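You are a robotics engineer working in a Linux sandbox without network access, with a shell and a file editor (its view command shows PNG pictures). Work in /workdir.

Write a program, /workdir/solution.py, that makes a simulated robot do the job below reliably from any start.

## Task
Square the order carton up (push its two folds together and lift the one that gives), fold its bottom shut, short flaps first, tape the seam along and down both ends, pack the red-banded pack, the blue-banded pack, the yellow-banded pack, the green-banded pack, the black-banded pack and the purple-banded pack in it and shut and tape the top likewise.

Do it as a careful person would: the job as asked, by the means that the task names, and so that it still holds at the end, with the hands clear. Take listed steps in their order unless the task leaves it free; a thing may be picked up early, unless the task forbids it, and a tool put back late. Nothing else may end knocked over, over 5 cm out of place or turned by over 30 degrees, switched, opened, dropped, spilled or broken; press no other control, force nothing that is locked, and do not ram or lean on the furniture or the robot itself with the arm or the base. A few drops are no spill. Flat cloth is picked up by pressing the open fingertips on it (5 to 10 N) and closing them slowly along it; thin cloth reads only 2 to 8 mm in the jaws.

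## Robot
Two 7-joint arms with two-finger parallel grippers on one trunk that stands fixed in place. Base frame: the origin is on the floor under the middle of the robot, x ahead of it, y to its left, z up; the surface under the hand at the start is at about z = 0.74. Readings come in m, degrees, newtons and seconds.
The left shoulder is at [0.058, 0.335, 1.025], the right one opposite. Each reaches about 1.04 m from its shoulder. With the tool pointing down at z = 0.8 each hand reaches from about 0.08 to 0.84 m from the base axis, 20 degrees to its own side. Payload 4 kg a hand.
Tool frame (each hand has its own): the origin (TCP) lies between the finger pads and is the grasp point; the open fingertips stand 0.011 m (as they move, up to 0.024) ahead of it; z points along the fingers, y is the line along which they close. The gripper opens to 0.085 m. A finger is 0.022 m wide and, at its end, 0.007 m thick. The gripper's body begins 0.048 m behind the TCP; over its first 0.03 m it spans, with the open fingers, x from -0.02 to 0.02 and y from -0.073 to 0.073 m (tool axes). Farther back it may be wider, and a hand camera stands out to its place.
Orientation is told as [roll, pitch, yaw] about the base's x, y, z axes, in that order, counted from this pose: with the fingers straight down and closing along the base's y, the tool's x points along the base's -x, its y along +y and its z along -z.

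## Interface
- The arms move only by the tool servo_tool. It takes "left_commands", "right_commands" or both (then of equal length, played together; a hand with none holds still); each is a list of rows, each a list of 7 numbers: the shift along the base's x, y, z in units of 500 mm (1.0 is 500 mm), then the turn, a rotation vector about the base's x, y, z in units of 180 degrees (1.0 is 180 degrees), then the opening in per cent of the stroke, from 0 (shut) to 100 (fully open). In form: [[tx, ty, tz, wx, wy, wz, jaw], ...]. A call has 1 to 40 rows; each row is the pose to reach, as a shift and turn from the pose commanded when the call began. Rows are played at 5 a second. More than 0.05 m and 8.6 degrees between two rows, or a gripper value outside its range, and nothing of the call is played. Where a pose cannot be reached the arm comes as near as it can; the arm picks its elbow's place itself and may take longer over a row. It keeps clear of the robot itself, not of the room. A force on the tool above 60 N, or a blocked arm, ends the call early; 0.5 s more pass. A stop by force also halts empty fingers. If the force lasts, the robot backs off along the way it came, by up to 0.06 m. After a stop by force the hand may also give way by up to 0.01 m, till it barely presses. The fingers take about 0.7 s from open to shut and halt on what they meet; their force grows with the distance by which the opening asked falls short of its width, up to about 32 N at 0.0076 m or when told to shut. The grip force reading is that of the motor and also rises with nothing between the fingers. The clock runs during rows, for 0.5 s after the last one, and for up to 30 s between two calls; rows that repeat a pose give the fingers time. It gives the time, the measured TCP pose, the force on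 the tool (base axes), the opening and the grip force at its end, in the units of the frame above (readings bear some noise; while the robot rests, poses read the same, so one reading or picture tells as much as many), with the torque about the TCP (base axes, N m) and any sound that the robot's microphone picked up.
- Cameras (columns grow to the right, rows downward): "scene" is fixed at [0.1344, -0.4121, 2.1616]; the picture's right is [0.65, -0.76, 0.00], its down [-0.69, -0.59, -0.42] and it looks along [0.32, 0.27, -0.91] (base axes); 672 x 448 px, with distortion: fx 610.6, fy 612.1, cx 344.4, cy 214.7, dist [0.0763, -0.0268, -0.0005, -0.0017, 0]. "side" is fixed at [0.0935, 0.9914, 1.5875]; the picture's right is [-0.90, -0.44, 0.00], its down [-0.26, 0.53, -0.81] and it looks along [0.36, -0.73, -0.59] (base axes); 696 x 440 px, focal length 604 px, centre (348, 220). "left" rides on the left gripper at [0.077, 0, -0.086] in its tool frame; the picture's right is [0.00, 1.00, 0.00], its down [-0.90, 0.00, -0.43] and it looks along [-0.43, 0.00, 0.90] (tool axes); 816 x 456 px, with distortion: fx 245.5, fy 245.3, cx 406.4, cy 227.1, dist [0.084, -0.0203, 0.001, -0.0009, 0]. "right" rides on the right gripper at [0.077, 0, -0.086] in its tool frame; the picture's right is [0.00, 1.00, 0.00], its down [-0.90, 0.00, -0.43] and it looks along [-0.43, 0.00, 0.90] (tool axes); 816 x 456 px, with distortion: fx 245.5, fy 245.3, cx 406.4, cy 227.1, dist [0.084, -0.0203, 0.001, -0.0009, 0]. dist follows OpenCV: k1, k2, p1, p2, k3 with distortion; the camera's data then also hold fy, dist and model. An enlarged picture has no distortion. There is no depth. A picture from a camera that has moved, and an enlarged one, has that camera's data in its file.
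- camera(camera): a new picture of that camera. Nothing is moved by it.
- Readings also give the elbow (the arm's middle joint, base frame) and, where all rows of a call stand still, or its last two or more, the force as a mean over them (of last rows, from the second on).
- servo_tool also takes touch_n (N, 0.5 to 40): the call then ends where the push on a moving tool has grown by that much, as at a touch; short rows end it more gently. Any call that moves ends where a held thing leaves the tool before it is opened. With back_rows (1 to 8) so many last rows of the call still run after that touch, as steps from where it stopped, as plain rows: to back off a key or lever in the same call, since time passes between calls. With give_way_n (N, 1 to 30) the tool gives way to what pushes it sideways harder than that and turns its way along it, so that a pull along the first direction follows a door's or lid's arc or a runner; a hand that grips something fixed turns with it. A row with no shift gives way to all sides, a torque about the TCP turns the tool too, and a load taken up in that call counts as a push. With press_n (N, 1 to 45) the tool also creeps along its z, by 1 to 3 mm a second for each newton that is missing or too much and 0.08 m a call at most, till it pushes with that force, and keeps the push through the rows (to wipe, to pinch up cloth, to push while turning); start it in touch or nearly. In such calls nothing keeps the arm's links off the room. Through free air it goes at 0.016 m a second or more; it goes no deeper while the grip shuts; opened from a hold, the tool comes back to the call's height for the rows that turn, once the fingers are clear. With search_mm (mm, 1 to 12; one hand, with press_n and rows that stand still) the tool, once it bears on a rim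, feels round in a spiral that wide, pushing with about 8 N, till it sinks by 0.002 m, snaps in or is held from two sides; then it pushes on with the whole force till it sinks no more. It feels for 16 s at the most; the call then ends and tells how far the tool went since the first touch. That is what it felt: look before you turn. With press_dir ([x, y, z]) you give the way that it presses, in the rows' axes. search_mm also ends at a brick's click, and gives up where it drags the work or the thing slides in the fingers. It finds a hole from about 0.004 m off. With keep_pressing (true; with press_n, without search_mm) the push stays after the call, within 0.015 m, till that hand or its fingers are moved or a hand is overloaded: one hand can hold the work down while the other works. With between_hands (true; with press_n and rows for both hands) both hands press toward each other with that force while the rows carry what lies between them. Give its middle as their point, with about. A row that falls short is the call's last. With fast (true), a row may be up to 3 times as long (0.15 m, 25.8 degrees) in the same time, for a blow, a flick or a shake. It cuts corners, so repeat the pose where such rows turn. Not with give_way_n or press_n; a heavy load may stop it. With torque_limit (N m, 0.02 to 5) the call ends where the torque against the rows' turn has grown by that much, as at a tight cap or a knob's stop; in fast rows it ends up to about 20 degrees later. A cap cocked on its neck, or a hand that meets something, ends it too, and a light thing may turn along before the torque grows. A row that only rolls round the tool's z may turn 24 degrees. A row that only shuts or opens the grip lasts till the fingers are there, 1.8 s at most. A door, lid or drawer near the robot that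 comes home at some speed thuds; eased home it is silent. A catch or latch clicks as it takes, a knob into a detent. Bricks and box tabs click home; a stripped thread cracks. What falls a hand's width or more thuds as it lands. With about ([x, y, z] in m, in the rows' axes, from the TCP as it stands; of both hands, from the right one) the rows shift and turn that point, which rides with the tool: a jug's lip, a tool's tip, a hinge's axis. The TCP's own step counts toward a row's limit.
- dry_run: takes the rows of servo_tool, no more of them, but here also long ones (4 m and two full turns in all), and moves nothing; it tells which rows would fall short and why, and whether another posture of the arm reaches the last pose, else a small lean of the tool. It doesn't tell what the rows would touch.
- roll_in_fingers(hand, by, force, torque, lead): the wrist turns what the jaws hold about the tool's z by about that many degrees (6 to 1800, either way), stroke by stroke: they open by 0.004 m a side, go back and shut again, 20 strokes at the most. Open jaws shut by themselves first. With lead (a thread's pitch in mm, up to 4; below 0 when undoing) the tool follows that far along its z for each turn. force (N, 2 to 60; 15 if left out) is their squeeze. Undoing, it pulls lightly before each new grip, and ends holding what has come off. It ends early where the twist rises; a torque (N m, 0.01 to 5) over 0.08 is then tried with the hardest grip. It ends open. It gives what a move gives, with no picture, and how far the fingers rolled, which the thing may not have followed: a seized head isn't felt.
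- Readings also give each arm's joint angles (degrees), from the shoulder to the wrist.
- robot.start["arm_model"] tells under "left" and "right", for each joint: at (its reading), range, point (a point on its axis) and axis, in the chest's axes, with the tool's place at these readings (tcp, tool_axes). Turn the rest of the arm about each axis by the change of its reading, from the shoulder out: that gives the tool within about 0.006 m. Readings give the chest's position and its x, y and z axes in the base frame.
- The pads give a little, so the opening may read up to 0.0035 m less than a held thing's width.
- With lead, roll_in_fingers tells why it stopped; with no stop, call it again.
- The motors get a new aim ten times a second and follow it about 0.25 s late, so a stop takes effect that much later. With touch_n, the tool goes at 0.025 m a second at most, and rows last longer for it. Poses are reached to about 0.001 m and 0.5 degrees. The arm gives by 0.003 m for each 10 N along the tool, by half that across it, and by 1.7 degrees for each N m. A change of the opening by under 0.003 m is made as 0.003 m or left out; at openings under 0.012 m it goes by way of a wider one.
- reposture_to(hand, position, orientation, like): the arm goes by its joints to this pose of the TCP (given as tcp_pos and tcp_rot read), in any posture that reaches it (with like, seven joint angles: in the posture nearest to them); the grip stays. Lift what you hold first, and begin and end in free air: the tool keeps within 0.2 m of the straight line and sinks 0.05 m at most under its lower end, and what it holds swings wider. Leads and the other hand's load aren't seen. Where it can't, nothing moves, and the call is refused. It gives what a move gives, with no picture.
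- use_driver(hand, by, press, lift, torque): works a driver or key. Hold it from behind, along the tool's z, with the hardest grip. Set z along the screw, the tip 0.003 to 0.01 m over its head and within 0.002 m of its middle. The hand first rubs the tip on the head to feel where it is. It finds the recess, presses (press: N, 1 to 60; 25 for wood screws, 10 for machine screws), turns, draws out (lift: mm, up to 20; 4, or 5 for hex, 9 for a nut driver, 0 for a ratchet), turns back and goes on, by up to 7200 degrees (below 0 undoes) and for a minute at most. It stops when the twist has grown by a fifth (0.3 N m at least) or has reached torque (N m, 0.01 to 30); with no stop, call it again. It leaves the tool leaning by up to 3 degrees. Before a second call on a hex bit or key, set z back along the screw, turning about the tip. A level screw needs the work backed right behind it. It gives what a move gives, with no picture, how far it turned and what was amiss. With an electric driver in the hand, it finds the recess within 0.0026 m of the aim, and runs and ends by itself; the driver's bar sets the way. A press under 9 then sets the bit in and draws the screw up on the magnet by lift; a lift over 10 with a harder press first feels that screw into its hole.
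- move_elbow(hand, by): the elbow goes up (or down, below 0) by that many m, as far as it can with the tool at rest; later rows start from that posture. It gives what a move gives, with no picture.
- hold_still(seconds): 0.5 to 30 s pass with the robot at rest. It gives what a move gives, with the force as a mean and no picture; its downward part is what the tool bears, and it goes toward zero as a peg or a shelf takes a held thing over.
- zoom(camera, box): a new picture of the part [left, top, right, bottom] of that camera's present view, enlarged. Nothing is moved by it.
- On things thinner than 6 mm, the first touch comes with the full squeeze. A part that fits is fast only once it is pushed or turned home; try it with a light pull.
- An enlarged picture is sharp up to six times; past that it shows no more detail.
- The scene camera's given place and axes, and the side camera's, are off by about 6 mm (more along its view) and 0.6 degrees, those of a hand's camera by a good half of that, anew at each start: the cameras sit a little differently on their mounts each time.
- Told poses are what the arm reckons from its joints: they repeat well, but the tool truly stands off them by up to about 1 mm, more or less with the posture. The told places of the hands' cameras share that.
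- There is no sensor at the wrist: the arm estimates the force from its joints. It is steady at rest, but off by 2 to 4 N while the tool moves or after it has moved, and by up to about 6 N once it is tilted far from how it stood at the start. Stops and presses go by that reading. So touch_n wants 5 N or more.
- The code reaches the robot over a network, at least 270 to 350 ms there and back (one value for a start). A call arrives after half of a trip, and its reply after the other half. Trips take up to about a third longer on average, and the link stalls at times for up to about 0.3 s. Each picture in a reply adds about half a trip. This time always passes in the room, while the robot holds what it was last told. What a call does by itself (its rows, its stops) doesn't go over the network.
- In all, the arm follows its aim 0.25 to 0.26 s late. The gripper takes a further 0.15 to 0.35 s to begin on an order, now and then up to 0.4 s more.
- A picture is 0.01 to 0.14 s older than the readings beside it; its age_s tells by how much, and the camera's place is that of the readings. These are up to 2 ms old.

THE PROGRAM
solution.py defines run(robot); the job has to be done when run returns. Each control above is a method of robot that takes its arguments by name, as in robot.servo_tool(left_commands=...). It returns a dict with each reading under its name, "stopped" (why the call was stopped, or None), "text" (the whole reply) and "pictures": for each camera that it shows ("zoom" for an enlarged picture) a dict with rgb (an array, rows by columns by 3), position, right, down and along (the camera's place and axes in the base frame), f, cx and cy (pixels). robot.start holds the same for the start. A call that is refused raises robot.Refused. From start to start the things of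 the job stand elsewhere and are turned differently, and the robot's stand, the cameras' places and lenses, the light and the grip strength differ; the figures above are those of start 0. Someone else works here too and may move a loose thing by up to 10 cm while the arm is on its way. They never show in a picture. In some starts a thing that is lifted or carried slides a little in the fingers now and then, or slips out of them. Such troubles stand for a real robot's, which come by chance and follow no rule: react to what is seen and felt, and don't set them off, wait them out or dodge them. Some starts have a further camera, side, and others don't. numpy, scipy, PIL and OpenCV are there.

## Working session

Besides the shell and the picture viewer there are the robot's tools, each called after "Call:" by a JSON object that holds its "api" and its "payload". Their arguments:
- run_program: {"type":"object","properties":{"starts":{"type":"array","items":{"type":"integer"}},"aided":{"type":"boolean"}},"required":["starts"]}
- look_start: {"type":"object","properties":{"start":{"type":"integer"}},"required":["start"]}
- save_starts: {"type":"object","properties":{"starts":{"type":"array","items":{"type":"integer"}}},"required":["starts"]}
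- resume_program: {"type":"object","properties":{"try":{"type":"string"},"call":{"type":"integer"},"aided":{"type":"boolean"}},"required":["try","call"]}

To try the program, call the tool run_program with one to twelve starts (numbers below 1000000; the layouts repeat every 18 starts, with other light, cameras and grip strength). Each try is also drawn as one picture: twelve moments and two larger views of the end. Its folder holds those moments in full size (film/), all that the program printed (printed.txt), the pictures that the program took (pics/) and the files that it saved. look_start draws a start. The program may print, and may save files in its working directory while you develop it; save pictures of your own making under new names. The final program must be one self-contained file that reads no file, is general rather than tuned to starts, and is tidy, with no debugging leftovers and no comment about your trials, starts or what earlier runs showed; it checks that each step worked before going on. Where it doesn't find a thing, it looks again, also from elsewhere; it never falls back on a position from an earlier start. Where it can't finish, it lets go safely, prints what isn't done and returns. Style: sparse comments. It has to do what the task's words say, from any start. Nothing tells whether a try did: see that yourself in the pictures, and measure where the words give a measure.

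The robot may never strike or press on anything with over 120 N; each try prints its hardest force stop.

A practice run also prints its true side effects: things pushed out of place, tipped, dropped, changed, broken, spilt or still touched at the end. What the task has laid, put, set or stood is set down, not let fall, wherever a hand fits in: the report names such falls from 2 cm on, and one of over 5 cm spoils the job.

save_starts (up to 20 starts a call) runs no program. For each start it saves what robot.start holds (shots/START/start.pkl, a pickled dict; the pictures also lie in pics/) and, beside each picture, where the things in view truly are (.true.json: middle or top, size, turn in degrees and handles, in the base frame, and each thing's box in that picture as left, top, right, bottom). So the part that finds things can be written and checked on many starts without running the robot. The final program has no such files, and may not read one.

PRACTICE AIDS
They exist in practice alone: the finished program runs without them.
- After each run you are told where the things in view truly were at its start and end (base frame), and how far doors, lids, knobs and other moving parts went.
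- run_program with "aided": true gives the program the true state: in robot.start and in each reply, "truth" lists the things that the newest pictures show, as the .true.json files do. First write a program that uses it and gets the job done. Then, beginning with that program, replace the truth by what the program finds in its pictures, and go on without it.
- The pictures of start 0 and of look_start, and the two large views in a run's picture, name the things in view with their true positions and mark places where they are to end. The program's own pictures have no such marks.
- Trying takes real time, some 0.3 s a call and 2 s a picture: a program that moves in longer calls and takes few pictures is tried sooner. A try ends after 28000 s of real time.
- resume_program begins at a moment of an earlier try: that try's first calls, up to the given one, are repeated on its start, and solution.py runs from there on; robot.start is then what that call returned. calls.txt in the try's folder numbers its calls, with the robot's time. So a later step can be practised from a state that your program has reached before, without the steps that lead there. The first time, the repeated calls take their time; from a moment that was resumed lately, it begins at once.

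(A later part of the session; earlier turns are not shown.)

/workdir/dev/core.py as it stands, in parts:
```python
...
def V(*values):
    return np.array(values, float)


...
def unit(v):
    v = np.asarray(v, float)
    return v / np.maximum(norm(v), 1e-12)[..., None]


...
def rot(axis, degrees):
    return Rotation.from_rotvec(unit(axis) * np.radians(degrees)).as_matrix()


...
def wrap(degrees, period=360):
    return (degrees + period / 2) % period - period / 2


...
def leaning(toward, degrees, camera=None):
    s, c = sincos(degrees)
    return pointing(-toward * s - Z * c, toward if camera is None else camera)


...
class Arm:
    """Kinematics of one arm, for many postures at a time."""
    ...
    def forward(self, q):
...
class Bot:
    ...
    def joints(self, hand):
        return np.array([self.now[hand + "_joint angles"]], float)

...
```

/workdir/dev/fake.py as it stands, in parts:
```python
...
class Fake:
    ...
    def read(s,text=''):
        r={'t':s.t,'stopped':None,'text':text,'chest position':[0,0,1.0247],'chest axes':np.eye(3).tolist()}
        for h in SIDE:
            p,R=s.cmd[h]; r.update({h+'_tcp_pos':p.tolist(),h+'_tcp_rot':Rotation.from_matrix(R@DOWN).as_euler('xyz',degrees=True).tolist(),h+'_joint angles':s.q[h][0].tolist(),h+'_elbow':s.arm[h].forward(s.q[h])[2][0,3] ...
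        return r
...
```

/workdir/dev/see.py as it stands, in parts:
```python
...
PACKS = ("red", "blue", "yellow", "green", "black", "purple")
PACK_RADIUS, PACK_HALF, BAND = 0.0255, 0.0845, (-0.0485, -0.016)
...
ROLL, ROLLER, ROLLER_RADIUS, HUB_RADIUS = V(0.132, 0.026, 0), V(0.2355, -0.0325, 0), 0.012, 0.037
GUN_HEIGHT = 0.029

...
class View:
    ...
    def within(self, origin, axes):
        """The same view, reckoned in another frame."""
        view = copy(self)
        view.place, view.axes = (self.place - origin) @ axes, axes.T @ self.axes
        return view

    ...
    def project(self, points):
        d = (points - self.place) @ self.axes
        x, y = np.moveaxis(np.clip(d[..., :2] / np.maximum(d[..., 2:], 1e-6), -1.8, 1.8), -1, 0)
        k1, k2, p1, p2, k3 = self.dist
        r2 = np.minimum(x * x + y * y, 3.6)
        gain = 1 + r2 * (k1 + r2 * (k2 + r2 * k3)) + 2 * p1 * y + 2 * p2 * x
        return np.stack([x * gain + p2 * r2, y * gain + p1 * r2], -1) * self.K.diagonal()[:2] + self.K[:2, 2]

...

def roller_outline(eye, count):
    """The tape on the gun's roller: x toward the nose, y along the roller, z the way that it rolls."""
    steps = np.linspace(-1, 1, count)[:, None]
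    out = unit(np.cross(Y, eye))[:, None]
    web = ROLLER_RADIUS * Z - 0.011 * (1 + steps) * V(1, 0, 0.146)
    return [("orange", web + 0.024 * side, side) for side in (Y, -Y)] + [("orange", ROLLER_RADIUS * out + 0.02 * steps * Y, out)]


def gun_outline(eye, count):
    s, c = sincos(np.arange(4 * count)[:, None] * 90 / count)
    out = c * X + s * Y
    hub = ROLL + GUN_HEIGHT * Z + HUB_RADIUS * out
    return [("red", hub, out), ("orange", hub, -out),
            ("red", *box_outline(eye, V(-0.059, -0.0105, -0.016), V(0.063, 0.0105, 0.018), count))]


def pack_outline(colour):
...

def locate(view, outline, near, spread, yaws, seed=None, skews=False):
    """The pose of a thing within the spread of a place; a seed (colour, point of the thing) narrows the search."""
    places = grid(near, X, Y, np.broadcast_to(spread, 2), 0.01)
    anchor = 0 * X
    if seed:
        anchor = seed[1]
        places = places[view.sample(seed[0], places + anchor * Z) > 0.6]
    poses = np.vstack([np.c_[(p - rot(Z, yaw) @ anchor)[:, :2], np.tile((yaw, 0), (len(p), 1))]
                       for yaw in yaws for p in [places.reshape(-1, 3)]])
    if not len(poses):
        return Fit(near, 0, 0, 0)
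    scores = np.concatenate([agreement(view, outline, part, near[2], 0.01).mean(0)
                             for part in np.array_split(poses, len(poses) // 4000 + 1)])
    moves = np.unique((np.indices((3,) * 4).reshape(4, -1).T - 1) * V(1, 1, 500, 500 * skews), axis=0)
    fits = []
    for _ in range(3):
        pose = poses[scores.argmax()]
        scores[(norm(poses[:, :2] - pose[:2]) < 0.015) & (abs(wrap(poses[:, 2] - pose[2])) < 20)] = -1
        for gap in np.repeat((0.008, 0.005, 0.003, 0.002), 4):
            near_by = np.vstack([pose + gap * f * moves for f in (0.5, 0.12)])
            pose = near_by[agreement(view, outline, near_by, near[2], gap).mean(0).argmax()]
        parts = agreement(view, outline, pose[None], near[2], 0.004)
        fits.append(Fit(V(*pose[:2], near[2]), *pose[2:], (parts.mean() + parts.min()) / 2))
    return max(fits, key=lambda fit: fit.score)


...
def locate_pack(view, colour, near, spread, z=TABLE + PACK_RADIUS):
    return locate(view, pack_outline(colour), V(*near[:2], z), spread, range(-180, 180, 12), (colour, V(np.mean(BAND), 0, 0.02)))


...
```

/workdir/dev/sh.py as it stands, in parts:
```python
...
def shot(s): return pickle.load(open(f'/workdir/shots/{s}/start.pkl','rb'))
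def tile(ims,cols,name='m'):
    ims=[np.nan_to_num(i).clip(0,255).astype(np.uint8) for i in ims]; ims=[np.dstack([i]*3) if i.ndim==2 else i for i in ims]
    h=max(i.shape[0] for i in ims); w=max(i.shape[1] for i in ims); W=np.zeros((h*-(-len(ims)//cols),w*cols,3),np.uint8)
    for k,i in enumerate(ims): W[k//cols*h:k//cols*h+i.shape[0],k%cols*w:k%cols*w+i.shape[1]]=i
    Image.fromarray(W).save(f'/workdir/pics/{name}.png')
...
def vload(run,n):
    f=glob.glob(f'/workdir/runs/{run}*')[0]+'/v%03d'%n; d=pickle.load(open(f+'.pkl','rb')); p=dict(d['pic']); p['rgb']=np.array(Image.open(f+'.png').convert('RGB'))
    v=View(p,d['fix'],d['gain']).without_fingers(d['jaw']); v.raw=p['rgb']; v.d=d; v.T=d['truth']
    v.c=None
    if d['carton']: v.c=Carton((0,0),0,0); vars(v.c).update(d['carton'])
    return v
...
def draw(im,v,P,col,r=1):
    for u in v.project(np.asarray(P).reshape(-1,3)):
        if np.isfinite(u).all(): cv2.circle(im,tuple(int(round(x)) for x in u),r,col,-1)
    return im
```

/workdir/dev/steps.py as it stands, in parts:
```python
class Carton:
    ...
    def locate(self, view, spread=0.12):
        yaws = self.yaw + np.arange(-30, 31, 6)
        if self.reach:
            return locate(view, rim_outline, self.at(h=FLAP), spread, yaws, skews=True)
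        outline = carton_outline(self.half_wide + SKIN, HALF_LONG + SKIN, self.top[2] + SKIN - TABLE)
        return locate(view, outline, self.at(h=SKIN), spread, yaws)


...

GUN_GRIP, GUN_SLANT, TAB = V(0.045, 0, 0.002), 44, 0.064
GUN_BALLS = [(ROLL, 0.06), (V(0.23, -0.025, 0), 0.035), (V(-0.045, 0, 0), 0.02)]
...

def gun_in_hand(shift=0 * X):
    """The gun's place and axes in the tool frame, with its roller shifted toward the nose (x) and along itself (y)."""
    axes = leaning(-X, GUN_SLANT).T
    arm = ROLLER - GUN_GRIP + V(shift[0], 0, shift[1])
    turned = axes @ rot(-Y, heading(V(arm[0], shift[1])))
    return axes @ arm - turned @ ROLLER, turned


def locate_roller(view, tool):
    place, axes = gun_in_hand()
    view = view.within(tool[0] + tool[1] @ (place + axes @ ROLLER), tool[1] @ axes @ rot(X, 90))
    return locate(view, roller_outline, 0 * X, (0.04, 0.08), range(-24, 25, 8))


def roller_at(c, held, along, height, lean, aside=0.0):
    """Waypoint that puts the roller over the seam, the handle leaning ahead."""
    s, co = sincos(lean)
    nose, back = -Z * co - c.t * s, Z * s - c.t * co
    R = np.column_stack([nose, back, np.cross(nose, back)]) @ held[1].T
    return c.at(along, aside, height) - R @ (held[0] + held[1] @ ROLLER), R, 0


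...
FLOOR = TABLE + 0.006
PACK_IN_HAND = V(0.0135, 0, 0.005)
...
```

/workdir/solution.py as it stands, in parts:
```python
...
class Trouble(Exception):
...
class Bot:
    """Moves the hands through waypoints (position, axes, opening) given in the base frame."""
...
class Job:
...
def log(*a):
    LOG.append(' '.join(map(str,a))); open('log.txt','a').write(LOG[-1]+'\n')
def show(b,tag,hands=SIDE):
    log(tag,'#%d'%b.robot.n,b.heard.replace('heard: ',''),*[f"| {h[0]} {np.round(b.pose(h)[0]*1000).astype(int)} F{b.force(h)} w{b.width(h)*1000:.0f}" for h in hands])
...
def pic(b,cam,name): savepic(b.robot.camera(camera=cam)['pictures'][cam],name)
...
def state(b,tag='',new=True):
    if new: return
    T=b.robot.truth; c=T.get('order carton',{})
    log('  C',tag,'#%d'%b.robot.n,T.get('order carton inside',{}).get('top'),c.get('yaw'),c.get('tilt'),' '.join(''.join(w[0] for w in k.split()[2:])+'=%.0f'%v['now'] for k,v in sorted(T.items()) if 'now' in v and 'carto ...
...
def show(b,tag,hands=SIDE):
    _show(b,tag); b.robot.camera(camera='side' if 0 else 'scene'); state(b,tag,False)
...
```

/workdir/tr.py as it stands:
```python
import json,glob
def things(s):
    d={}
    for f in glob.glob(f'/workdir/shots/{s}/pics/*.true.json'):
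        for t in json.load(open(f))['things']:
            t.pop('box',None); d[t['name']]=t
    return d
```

Call:
{"api": "resume_program", "payload": {"try": "057_start3", "call": 60, "aided": true}}

```text
start 3: the program ran to its end; ended at 290 s after 35 calls; force stops 0; side effects: order carton back bottom is still touched; order carton front bottom is still touched; picture: runs/058_start3/film.png
truly, at the start (base frame, m): order carton middle [0.66, 0.043, 0.742], turned -112.0 degrees; red-banded pack middle [0.507, 0.276, 0.765], turned 0.0 degrees; order carton inside top [0.603, 0.067, 0.833], turned -112.0 degrees; blue-banded pack middle [0.596, 0.292, 0.765], turned -1.0 degrees; yellow-banded pack middle [0.677, 0.276, 0.765], turned 0.0 degrees; green-banded pack middle [0.765, 0.275, 0.765], turned -6.0 degrees; black-banded pack middle [0.576, -0.552, 0.765], turned 87.0 degrees; purple-banded pack middle [0.851, -0.538, 0.765], turned 71.0 degrees; order carton back wall middle [0.591, -0.123, 0.752], turned to 178.0 degrees (shut 90.0, open 0.0); order carton back bottom flap middle [0.486, -0.079, 0.752], turned to 0.0 degrees (shut 90.0, open 0.0); order carton back top flap middle [0.697, -0.166, 0.752], turned to 0.0 degrees (shut 90.0, open 0.0); red tape gun middle [0.634, -0.358, 0.769], turned -9.0 degrees; order carton front bottom flap middle [0.555, 0.087, 0.742], turned to 0.0 degrees (shut 90.0, open 0.0); order carton left wall middle [0.668, 0.062, 0.749], turned to 2.0 degrees (shut 90.0, open 0.0); order carton left bottom flap middle [0.566, 0.104, 0.749], turned to 0.0 degrees (shut 90.0, open 0.0); order carton front top flap middle [0.765, 0.0, 0.742], turned to 0.0 degrees (shut 90.0, open 0.0)
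truly, at the end (base frame, m): order carton middle [0.526, -0.036, 0.899], turned -41.0 degrees; red-banded pack middle [0.507, 0.276, 0.765], turned 0.0 degrees; order carton inside top [0.586, 0.034, 0.961], turned -41.0 degrees; blue-banded pack middle [0.596, 0.292, 0.765], turned -1.0 degrees; yellow-banded pack middle [0.677, 0.276, 0.765], turned 0.0 degrees; green-banded pack middle [0.765, 0.275, 0.765], turned -6.0 degrees; black-banded pack middle [0.576, -0.552, 0.765], turned 87.0 degrees; purple-banded pack middle [0.851, -0.538, 0.765], turned 71.0 degrees; order carton left bottom flap middle [0.536, 0.076, 0.963], turned to 90.0 degrees (shut 90.0, open 0.0); order carton left wall middle [0.502, 0.106, 0.899], turned to 89.1 degrees (shut 90.0, open 0.0); order carton front bottom flap middle [0.556, -0.001, 0.967], turned to 90.3 degrees (shut 90.0, open 0.0); order carton back bottom flap middle [0.618, 0.068, 0.967], turned to 90.3 degrees (shut 90.0, open 0.0); order carton right bottom flap middle [0.637, -0.009, 0.963], turned to 90.0 degrees (shut 90.0, open 0.0); order carton back wall middle [0.648, 0.102, 0.899], turned to 90.9 degrees (shut 90.0, open 0.0); order carton left top flap middle [0.502, 0.106, 0.789], turned to -0.0 degrees (shut 90.0, open 0.0); order carton right wall middle [0.672, -0.039, 0.899], turned to 89.1 degrees (shut 90.0, open 0.0)
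truly, parts that move: order carton back wall turns from 90 (shut) to 0 (open) degrees: 178 at the start, 45 to 178 on the way, 90.9 at the end; order carton back bottom flap turns from 90 (shut) to 0 (open) degrees: 0 at the start, 0 to 90.3 on the way, 90.3 at the end; order carton back top flap turns from 90 (shut) to 0 (open) degrees: 0 at the start, 0 to 2.4 on the way, 1.4 at the end; order carton front bottom flap turns from 90 (shut) to 0 (open) degrees: 0 at the start, 0 to 90.5 on the way, 90.3 at the end; order carton left wall turns from 90 (shut) to 0 (open) degrees: 2 at the start, 2 to 135 on the way, 89.1 at the end; order carton left bottom flap turns from 90 (shut) to 0 (open) degrees: 0 at the start, -0.1 to 99.2 on the way, 90 at the end; order carton front top flap turns from 90 (shut) to 0 (open) degrees: 0 at the start, -0.5 to 0.8 on the way, 0.8 at the end; order carton left top flap turns from 90 (shut) to 0 (open) degrees: 0 at the start, 0 to 0 on the way, -0 at the end
3@60 4@82
TROUBLE end [('tape', 1484)]
```

```bash
cd /workdir && W=150 ./lg 058; grep -n "swing\|elbow" runs/058*/log.txt | tail -8;  sed -n '/== 3/,/astride/p' runs/057_start3/log.txt | grep -v "^short\|^near"; sed -n 77,88p runs/057_start3/calls.txt
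```

```text
--- 058_start3
== 3 fold the bottom #60 t192
short #67 | l [537 76 977] F[3.5 1.3 4.1] w68 | r [645 17 979] F[1.1 0.8 5.8] w0
 C short #68 [0.586, 0.036, 0.961] -40.0 90 lbf=99 lw=89 rbf=101
short off #69 | l [ 514 95 1033] F[ 1.8 0.1 -1. ] w68 | r [ 537 -158 1128] F[0.4 1.9 2. ] w0
 C short off #70 [0.586, 0.035, 0.961] -40.0 90 lbf=52 lw=89 rbf=52
near #74 | l [607 56 972] F[0.3 0.4 6.1] w76 | r [555 -2 988] F[ 1.4 1.5 12.5] w69
 C near #75 [0.588, 0.037, 0.961] -41.0 90 btf=2 fbf=90 lbf=96 lw=89 rbf=94
left up #76 | l [ 657 132 1063] F[ 2.8 -0.2 -0.9] w0 | r [555 -2 988] F[ 0.4 1.2 13.3] w69
 C left up #77 [0.588, 0.037, 0.961] -41.0 90 btf=2 fbf=90 lbf=90 lw=89 rbf=90
far #78 | l [598 57 993] F[4.2 2.2 2.5] w0 | r [554 -3 988] F[-1.8 -0.9 13. ] w69
 C far #79 [0.587, 0.036, 0.961] -41.0 90 bbf=88 btf=2 fbf=90 lbf=90 lw=89 rbf=90
 #80 servo row 5 (right hand): LEFT
off #81 | l [ 622 88 1106] F[ 1.5 0. -4.4] w0 | r [ 468 -101 1087] F[1.3 2.8 0.1] w68
 C off #82 [0.587, 0.036, 0.961] -41.0 90 bbf=44 btf=2 fbf=52 ftf=1 lbf=88 lw=89 rbf=88
== 4 tape the bottom #82 t256
over #91 | l [ 520 89 1087] F[ 2. 2.5 -0.4] w77 | r [ 469 -100 1087] F[0.7 1.2 1.8] w68
 C over #92 [0.587, 0.036, 0.961] -41.0 90 bbf=44 btf=1 fbf=52 ftf=1 lbf=88 lw=89 rbf=88
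astride #93 | l [520 87 985] F[ 0.9 1.9 18.8] w78 | r [ 468 -100 1087] F[0.7 1.4 1.8] w68
 C astride #94 [0.586, 0.034, 0.961] -41.0 90 bbf=90 btf=1 fbf=90 ftf=1 lbf=90 lw=89 rbf=90
 see #95 hold_shut [0.587 0.033] 49/0.0 (83) err [-0.4 -0.2] 0.4
 C #95 [0.586, 0.034, 0.961] -41.0 90 bbf=90 btf=1 fbf=90 ftf=1 lbf=90 lw=89 rbf=90
TROUBLE end [('tape', 1484)]
2:  swing left [ 58  12  27  69   1  77 -34] off 5
3:  elbow left -0.025 [ 86  21  77  70 -22  80 -17]
4:  elbow left 0.02 [ 107   19  116  109  -49   62 -114]
9:  elbow right -0.008 [-24  13 -41  88  -8  57 -54]
20:  elbow left 0.007 [35  8 43 97 -6 77  9]
21:  swing left [-56  21 -74  94  20  80 -21] off 3
22:  elbow left -0.063 [-39  40 -99 104  59  52 -32]
== 3 fold the bottom #60 t191
  swing left [ 59  13  30  69  -1  78 -33] off 2
  elbow left -0.021 [ 84  20  72  70 -20  80 -19]
  elbow left 0.007 [ 105   20  116  108  -51   65 -113]
  elbow right -0.004 [-10  10 -22  89 -16  58 -47]
  elbow right -0.022 [-39  37 -96 108  52  46 156]
far #77  | l [598  58 992] F[4.1 1.4 1.8] w0 | r [555  -2 989] F[-1.6  0.4 13.5] w69
  #78 servo stopped in row 4 (right hand): the held thing left the tool
== 4 tape the bottom #79 t259
  elbow left 0.004 [48 10 59 97 -9 78 13]
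  swing left [-56  21 -75  94  21  80 -21] off 3
  elbow left -0.06 [ -39   41 -100  103   59   52  -32]
astride #87  | l [521  88 985] F[ 3.2  0.4 19.1] w78 | r [ 469 -100 1087] F[1.4 1.5 1.1] w68
77 255.1 s servo_tool
78 256.4 s servo_tool
79 258.8 s servo_tool
80 268.2 s servo_tool
81 269.4 s move_elbow
82 276.3 s reposture_to
83 277.3 s servo_tool
84 279.9 s servo_tool
85 282.1 s move_elbow
86 283.1 s servo_tool
87 286.4 s servo_tool
88 286.7 s camera
```

```bash
cd /workdir && cp runs/057_start3/solution.py solution.py && echo "STATE='$(cat runs/057_start3/state4.txt)'" >> solution.py && cat >> solution.py <<'E'
_play=Bot.play
def play(b,rows,touch):
    pic(b,'scene','s%d'%b.robot.n); state(b,'',False); show(b,'pre'); log('  way',[np.round(r[0]*1000).astype(int).tolist() for r in rows['left'][::6]])
    return _play(b,rows,touch)
Bot.play=play
def let_up(j): pic(j.bot,'scene','end'); state(j.bot,'',False); raise Trouble('end')
Job.let_up=Job.take_gun=let_up
E
```

```text
(no output)
```

Call:
{"api": "resume_program", "payload": {"try": "057_start3", "call": 79, "aided": true}}

```text
start 3: the program ran to its end; ended at 291 s after 15 calls; force stops 0; side effects: order carton back bottom is still touched; order carton front bottom is still touched; picture: runs/059_start3/film.png
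truly, at the start (base frame, m): order carton middle [0.66, 0.043, 0.742], turned -112.0 degrees; red-banded pack middle [0.507, 0.276, 0.765], turned 0.0 degrees; order carton inside top [0.603, 0.067, 0.833], turned -112.0 degrees; blue-banded pack middle [0.596, 0.292, 0.765], turned -1.0 degrees; yellow-banded pack middle [0.677, 0.276, 0.765], turned 0.0 degrees; green-banded pack middle [0.765, 0.275, 0.765], turned -6.0 degrees; black-banded pack middle [0.576, -0.552, 0.765], turned 87.0 degrees; purple-banded pack middle [0.851, -0.538, 0.765], turned 71.0 degrees; order carton back wall middle [0.591, -0.123, 0.752], turned to 178.0 degrees (shut 90.0, open 0.0); order carton back bottom flap middle [0.486, -0.079, 0.752], turned to 0.0 degrees (shut 90.0, open 0.0); order carton back top flap middle [0.697, -0.166, 0.752], turned to 0.0 degrees (shut 90.0, open 0.0); red tape gun middle [0.634, -0.358, 0.769], turned -9.0 degrees; order carton front bottom flap middle [0.555, 0.087, 0.742], turned to 0.0 degrees (shut 90.0, open 0.0); order carton left wall middle [0.668, 0.062, 0.749], turned to 2.0 degrees (shut 90.0, open 0.0); order carton left bottom flap middle [0.566, 0.104, 0.749], turned to 0.0 degrees (shut 90.0, open 0.0); order carton front top flap middle [0.765, 0.0, 0.742], turned to 0.0 degrees (shut 90.0, open 0.0)
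truly, at the end (base frame, m): order carton middle [0.517, -0.024, 0.899], turned -37.0 degrees; red-banded pack middle [0.507, 0.276, 0.765], turned 0.0 degrees; order carton inside top [0.572, 0.049, 0.961], turned -37.0 degrees; blue-banded pack middle [0.596, 0.292, 0.765], turned -1.0 degrees; yellow-banded pack middle [0.677, 0.276, 0.765], turned 0.0 degrees; green-banded pack middle [0.765, 0.275, 0.765], turned -6.0 degrees; black-banded pack middle [0.576, -0.552, 0.765], turned 87.0 degrees; purple-banded pack middle [0.851, -0.538, 0.765], turned 71.0 degrees; order carton left bottom flap middle [0.521, 0.087, 0.963], turned to 90.0 degrees (shut 90.0, open 0.0); order carton front bottom flap middle [0.544, 0.013, 0.967], turned to 90.3 degrees (shut 90.0, open 0.0); order carton back bottom flap middle [0.604, 0.083, 0.967], turned to 90.3 degrees (shut 90.0, open 0.0); order carton left wall middle [0.485, 0.116, 0.899], turned to 88.5 degrees (shut 90.0, open 0.0); order carton right bottom flap middle [0.627, 0.009, 0.963], turned to 90.0 degrees (shut 90.0, open 0.0); order carton back wall middle [0.632, 0.119, 0.899], turned to 91.5 degrees (shut 90.0, open 0.0); order carton right wall middle [0.663, -0.02, 0.899], turned to 88.5 degrees (shut 90.0, open 0.0); order carton left top flap middle [0.485, 0.116, 0.789], turned to -0.0 degrees (shut 90.0, open 0.0)
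truly, parts that move: order carton back wall turns from 90 (shut) to 0 (open) degrees: 178 at the start, 90.3 to 178 on the way, 91.5 at the end; order carton back bottom flap turns from 90 (shut) to 0 (open) degrees: 0 at the start, 0 to 90.3 on the way, 90.3 at the end; order carton back top flap turns from 90 (shut) to 0 (open) degrees: 0 at the start, 0 to 1.2 on the way, 1.2 at the end; order carton front bottom flap turns from 90 (shut) to 0 (open) degrees: 0 at the start, 0 to 90.3 on the way, 90.3 at the end; order carton left wall turns from 90 (shut) to 0 (open) degrees: 2 at the start, 2 to 89.7 on the way, 88.5 at the end; order carton left bottom flap turns from 90 (shut) to 0 (open) degrees: 0 at the start, 0 to 99.6 on the way, 90 at the end; order carton front top flap turns from 90 (shut) to 0 (open) degrees: 0 at the start, -0.4 to 0.8 on the way, 0.8 at the end; order carton right bottom flap turns from 90 (shut) to 0 (open) degrees: -0 at the start, -0 to 100.9 on the way, 90 at the end
4@79
TROUBLE end [('tape', 1229), ('hold_shut', 1161), ('let_up', 1457)]
```

```bash
cd /workdir && W=170 ./lg 059
```

```text
--- 059_start3
== 4 tape the bottom #79 t259
 C #80 [0.573, 0.05, 0.961] -37.0 90 bbf=44 fbf=52 ftf=1 lbf=89 lw=88 rbf=88
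pre #80 | l [ 623 88 1106] F[ 2.1 0.8 -3.2] w0 | r [ 468 -100 1087] F[2.6 2.5 0.7] w68
 way [[610, 103, 1103], [534, 198, 1086], [458, 293, 1069]]
 C #84 [0.573, 0.05, 0.961] -37.0 90 bbf=44 fbf=52 ftf=1 lbf=89 lw=88 rbf=88
pre #84 | l [ 420 340 1060] F[ 0.4 0.1 -1.6] w85 | r [ 469 -100 1087] F[1.8 0.9 1.5] w68
 way [[420, 340, 1060]]
 C #86 [0.573, 0.05, 0.961] -37.0 90 bbf=44 fbf=52 ftf=1 lbf=89 lw=88 rbf=88
pre #86 | l [ 420 340 1059] F[-0.2 1.2 -1.1] w85 | r [ 469 -100 1087] F[1.9 1.2 1.2] w68
 way [[433, 309, 1063], [508, 121, 1083]]
 C #89 [0.573, 0.05, 0.961] -37.0 90 bbf=44 fbf=52 ftf=1 lbf=89 lw=88 rbf=88
pre #89 | l [ 520 89 1086] F[ 1.7 0.2 -1.3] w76 | r [ 469 -100 1087] F[0.4 1.1 0.4] w68
 way [[520, 90, 1086]]
 C #91 [0.573, 0.05, 0.961] -37.0 90 bbf=44 fbf=52 ftf=1 lbf=89 lw=88 rbf=88
pre #91 | l [ 520 90 1087] F[ 2.4 -0.4 -2. ] w76 | r [ 469 -100 1087] F[0.7 1.4 0.5] w68
 way [[520, 90, 1072], [520, 90, 988]]
astride #92 | l [521 87 985] F[ 0.1 3.5 20.7] w79 | r [ 468 -100 1087] F[1. 1.4 0.4] w68
 see #93 hold_shut [0.574 0.047] 52/0.0 (84) err [-0.5 -0.3] -0.5
 C #93 [0.572, 0.049, 0.961] -37.0 90 bbf=90 fbf=90 ftf=1 lbf=90 lw=88 rbf=90
 C #94 [0.572, 0.049, 0.961] -37.0 90 bbf=90 fbf=90 ftf=1 lbf=90 lw=88 rbf=90
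TROUBLE end [('tape', 1229), ('hold_shut', 1161), ('let_up', 1457)]
```

```bash
cd /workdir; cat > dev/t7.py <<'E'
exec(open('/workdir/dev/sh.py').read())
ims=[]
for run,n in (('057_start2',96),('057_start2',102),('057_start3',101),('057_start3',107)):
    v=vload(run,n); L=json.load(open(f'runs/{run}/joints.json')); import base64
    am=pickle.loads(base64.b64decode(open(f'runs/{run}/state2.txt').read()))[3]
    st=shot(int(run.split('start')[1])); A=Arm(am['right'],V(*st['chest position']),np.array(st['chest axes']))
    p,R=[x[0] for x in A.forward(np.array([L[n-2]['right']]))[:2]]; print(p)
    place,axes=gun_in_hand(); w=v.within(p+R@(place+axes@ROLLER),R@axes@rot(X,90))
    f=locate_roller(v,(p,R)); print(f, w.place)
    u=w.project(0*X); k=4; x0,y0=int(u[0]-60),int(max(0,u[1]-70))
    im=cv2.resize(v.raw[y0:y0+100,x0:x0+120],None,fx=k,fy=k,interpolation=cv2.INTER_CUBIC)
    Rf=rot(Z,f.yaw)
    for _,P,_ in roller_outline(((w.place-f.place)@Rf)[None],8):
        for q in w.project(f.place+P.reshape(-1,3)@Rf.T): cv2.circle(im,(int((q[0]-x0+.5)*k),int((q[1]-y0+.5)*k)),2,(0,255,0),-1)
    ims.append(im)
tile(ims,2)
E
python3 dev/t7.py
```

```text
[0.607 0.052 1.209]
Fit(place=array([0.011, 0.001, 0.   ]), yaw=np.float64(-12.97), skew=np.float64(0.0), score=np.float64(0.7542208731174469)) [-0.086  0.035  0.065]
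[0.569 0.045 1.178]
Fit(place=array([0.008, 0.002, 0.   ]), yaw=np.float64(-1.5799999999999996), skew=np.float64(0.0), score=np.float64(0.971071720123291)) [-0.127  0.004  0.049]
[0.591 0.062 1.21 ]
Fit(place=array([ 0.003, -0.007,  0.   ]), yaw=np.float64(-12.860000000000001), skew=np.float64(0.0), score=np.float64(0.7788561185201008)) [-0.091  0.033  0.055]
[0.554 0.054 1.175]
Fit(place=array([ 0.002, -0.004,  0.   ]), yaw=np.float64(-3.33), skew=np.float64(0.0), score=np.float64(0.8455165425936382)) [-0.134  0.001  0.04 ]
```

View /workdir/pics/m.png

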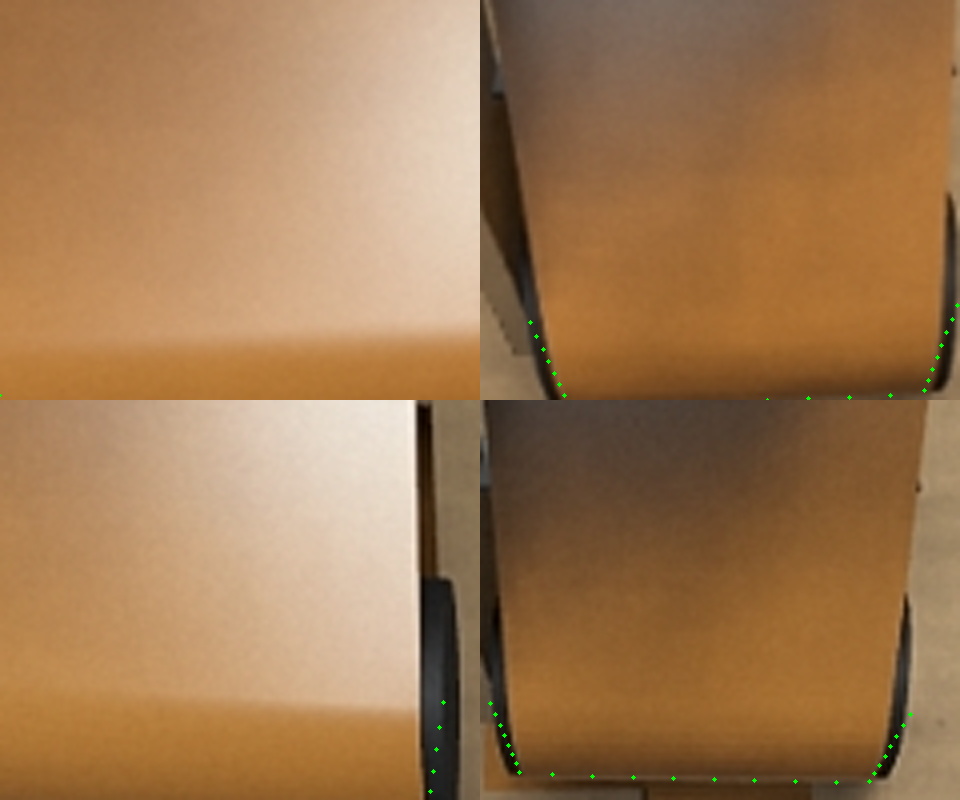

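View /workdir/runs/057_start2/v096.png

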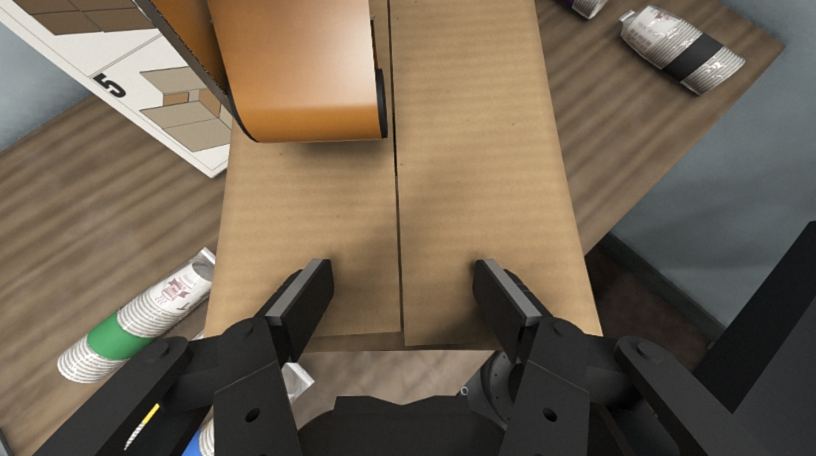

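```bash
cd /workdir && python3 - <<'E'
s=open('dev/see.py').read()
s=s.replace('''def locate(view, outline, near, spread, yaws, seed=None, skews=False):''','''def locate(view, outline, near, spread, yaws, seed=None, free=(1, 1, 1, 0)):''')
s=s.replace("* V(1, 1, 500, 500 * skews), axis=0)","* V(1, 1, 500, 500) * free, axis=0)")
old=s[s.index('def roller_outline'):s.index('def gun_outline')]
s=s.replace(old,'''def roller_outline(eye, count):
    """The tape on the gun's roller: x from the grip toward the nose, y along the roller, z the way that it rolls."""
    steps, axle = np.linspace(-1, 1, count)[:, None], (ROLLER - GUN_GRIP) * X
    out = unit(np.cross(Y, eye - axle))[:, None]
    web = axle + ROLLER_RADIUS * Z - 0.011 * (1 + steps) * V(1, 0, 0.146)
    return ([("orange", np.vstack([web + 0.024 * Y, web - 0.024 * Y]), np.repeat([Y, -Y], count, 0)),
             ("orange", axle + ROLLER_RADIUS * out + 0.02 * steps * Y, out)])


''')
s=s.replace("GUN_HEIGHT = 0.029","GUN_HEIGHT, GUN_GRIP = 0.029, V(0.045, 0, 0.002)")
open('dev/see.py','w').write(s)
s=open('dev/steps.py').read()
s=s.replace("yaws, skews=True)","yaws, free=(1, 1, 1, 1))")
s=s.replace("GUN_GRIP, GUN_SLANT, TAB = V(0.045, 0, 0.002), 44, 0.064","GUN_SLANT, TAB = 44, 0.064")
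old=s[s.index('def gun_in_hand'):s.index('def roller_at')]
s=s.replace(old,'''def gun_in_hand(slide=0.0, pitch=0.0):
    """The gun's place and axes in the tool frame, slid toward its nose and turned between the pads."""
    axes = leaning(-X, GUN_SLANT).T @ rot(-Y, pitch)
    return axes @ (slide * X - GUN_GRIP), axes


def locate_roller(view, tool):
    axes = tool[1] @ gun_in_hand()[1]
    view = view.within(tool[0] + axes @ (ROLLER * Y - GUN_GRIP * Z), axes @ rot(X, 90))
    return locate(view, roller_outline, 0 * X, (0.04, 0), range(-24, 25, 3), free=(1, 0, 0.6, 0))


''')
s+='''

def locate_held(view, colour, tool):
    """How far the pack has slid and tipped between the pads."""
    view = view.within(tool[0] + tool[1] @ PACK_IN_HAND, tool[1] @ rot(X, 90))
    return locate(view, pack_outline(colour), 0 * X, (0.05, 0.02), range(-70, 71, 7))
'''
open('dev/steps.py','w').write(s)
E
cat > dev/t7.py <<'E'
exec(open('/workdir/dev/sh.py').read())
import base64
def tool(run,n,h):
    v=vload(run,n)
    if 'pose' in v.d and v.d['hand']==h: return v.d['pose']
    L=json.load(open(f'runs/{run}/joints.json')); am=pickle.loads(base64.b64decode(open(sorted(glob.glob(f'runs/{run}/state*.txt'))[0]).read()))[3]
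    st=shot(int(run.split('start')[1])); A=Arm(am[h],V(*st['chest position']),np.array(st['chest axes']))
    return [x[0] for x in A.forward(np.array([L[n-2][h]]))[:2]]
for run,n in (('057_start2',96),('057_start2',102),('057_start3',101),('057_start3',107)):
    f=locate_roller(vload(run,n),tool(run,n,'right')); print(run,n,(1000*f.place).round(1),'%.1f %.2f'%(f.yaw,f.score))
k=-1
for f in sorted(glob.glob('runs/053_start0/v*.pkl')):
    n=int(f[-7:-4]); v=vload('053',n); by=v.d['by']
    if 'find_pack' in by: k+=1
    if by.startswith('pack'):
        f=locate_held(v,PACKS[k],v.d['pose']); p,R=v.d['pose']; t=v.T[PACKS[k]+'-banded pack']
        print(n,'held',PACKS[k],(1000*f.place).round(1),'%.1f %.2f'%(f.yaw,f.score),(1000*(R.T@(V(*t['centre'])-p)-PACK_IN_HAND)).round(),t['tilt'])
    if 'find_carton' in by and k>=0:
        f=locate_pack(v,PACKS[k],v.c.top,0.12,FLOOR+(1+2*(k//3))*PACK_RADIUS); t=v.T[PACKS[k]+'-banded pack']
        print(n,'in',PACKS[k],(1000*(f.place-t['centre'])).round(1),'%.1f %.2f'%(wrap(f.yaw+90-t['yaw']),f.score),'tn',(1000*(V(*t['centre'])-v.c.top)@np.c_[v.c.t,v.c.n]).round())
E
python3 dev/t7.py
```

```text
057_start2 96 [11.  0.  0.] 0.6 0.80
057_start2 102 [6.8 0.  0. ] 0.7 0.99
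057_start3 101 [4.6 0.  0. ] -1.9 0.80
057_start3 107 [2.6 0.  0. ] -1.1 0.85
165 held red [13.3 -9.2  0. ] -5.8 0.33 [-0. -1.  2.] 90
167 held red [ 14.5 -10.7   0. ] -5.7 0.31 [ 1. -1.  1.] 90
175 in red [-0.  -0.7  0.5] -11.3 0.49 tn [-0. 70.]
183 held blue [12.2 -9.1  0. ] -5.8 0.41 [-0. -1.  1.] 90
186 held blue [ 11.9 -13.4   0. ] 11.8 0.28 [ 0.  0. -0.] 91
194 in blue [-1.8 -1.   0.5] -10.8 0.42 tn [  1. -67.]
202 held yellow [11.9 -8.   0. ] -4.8 0.35 [ 0. -1.  1.] 90
204 held yellow [ 5.9 -5.2  0. ] 5.7 0.27 [0. 1. 1.] 90
211 in yellow [-1.3 -0.4  0.5] -9.2 0.79 tn [ 2. -1.]
219 held green [13.5 -9.7  0. ] -6.0 0.42 [ 1. -0.  1.] 90
221 held green [ 7.1 -4.9  0. ] -2.6 0.31 [1. 0. 1.] 90
229 in green [ 4.9 -6.3 10.5] 162.3 0.22 tn [79. -1.]
237 held black [31.6 -0.7  0. ] 2.6 0.23 [-3.  1.  1.] 90
239 held black [15.2 -7.   0. ] -1.8 0.20 [-2. -0.  5.] 90
247 in black [-3.5  3.2  0.5] -16.2 0.44 tn [-79.   3.]
255 held purple [3.  4.5 0. ] -0.3 0.29 [-1.  1.  7.] 90
257 held purple [17.  -8.2  0. ] -4.9 0.31 [-2.  0.  7.] 90
264 in purple [-1.6  1.8  1.5] -6.0 0.38 tn [-3. -1.]
```

```bash
cd /workdir && cat > dev/t7.py <<'E'
exec(open('/workdir/dev/sh.py').read())
ims=[]
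for n,k in ((165,'red'),(239,'black'),(257,'purple')):
    v=vload('053',n); p,R=v.d['pose']; w=v.within(p+R@PACK_IN_HAND,R@rot(X,90)); im=v.raw.copy()
    for _,P,_ in pack_outline(k)(w.place[None],10): draw(im,w,P,(0,255,0),2)
    ims.append(im[:380,248:568])
for n in (194,229,264):
    v=vload('053',n); u=v.project(v.c.top-0.08*Z).astype(int); ims.append(cv2.resize(v.raw[max(0,u[1]-80):u[1]+80,u[0]-80:u[0]+80],None,fx=2,fy=2))
tile(ims,3)
E
python3 dev/t7.py
```

```text
(no output)
```

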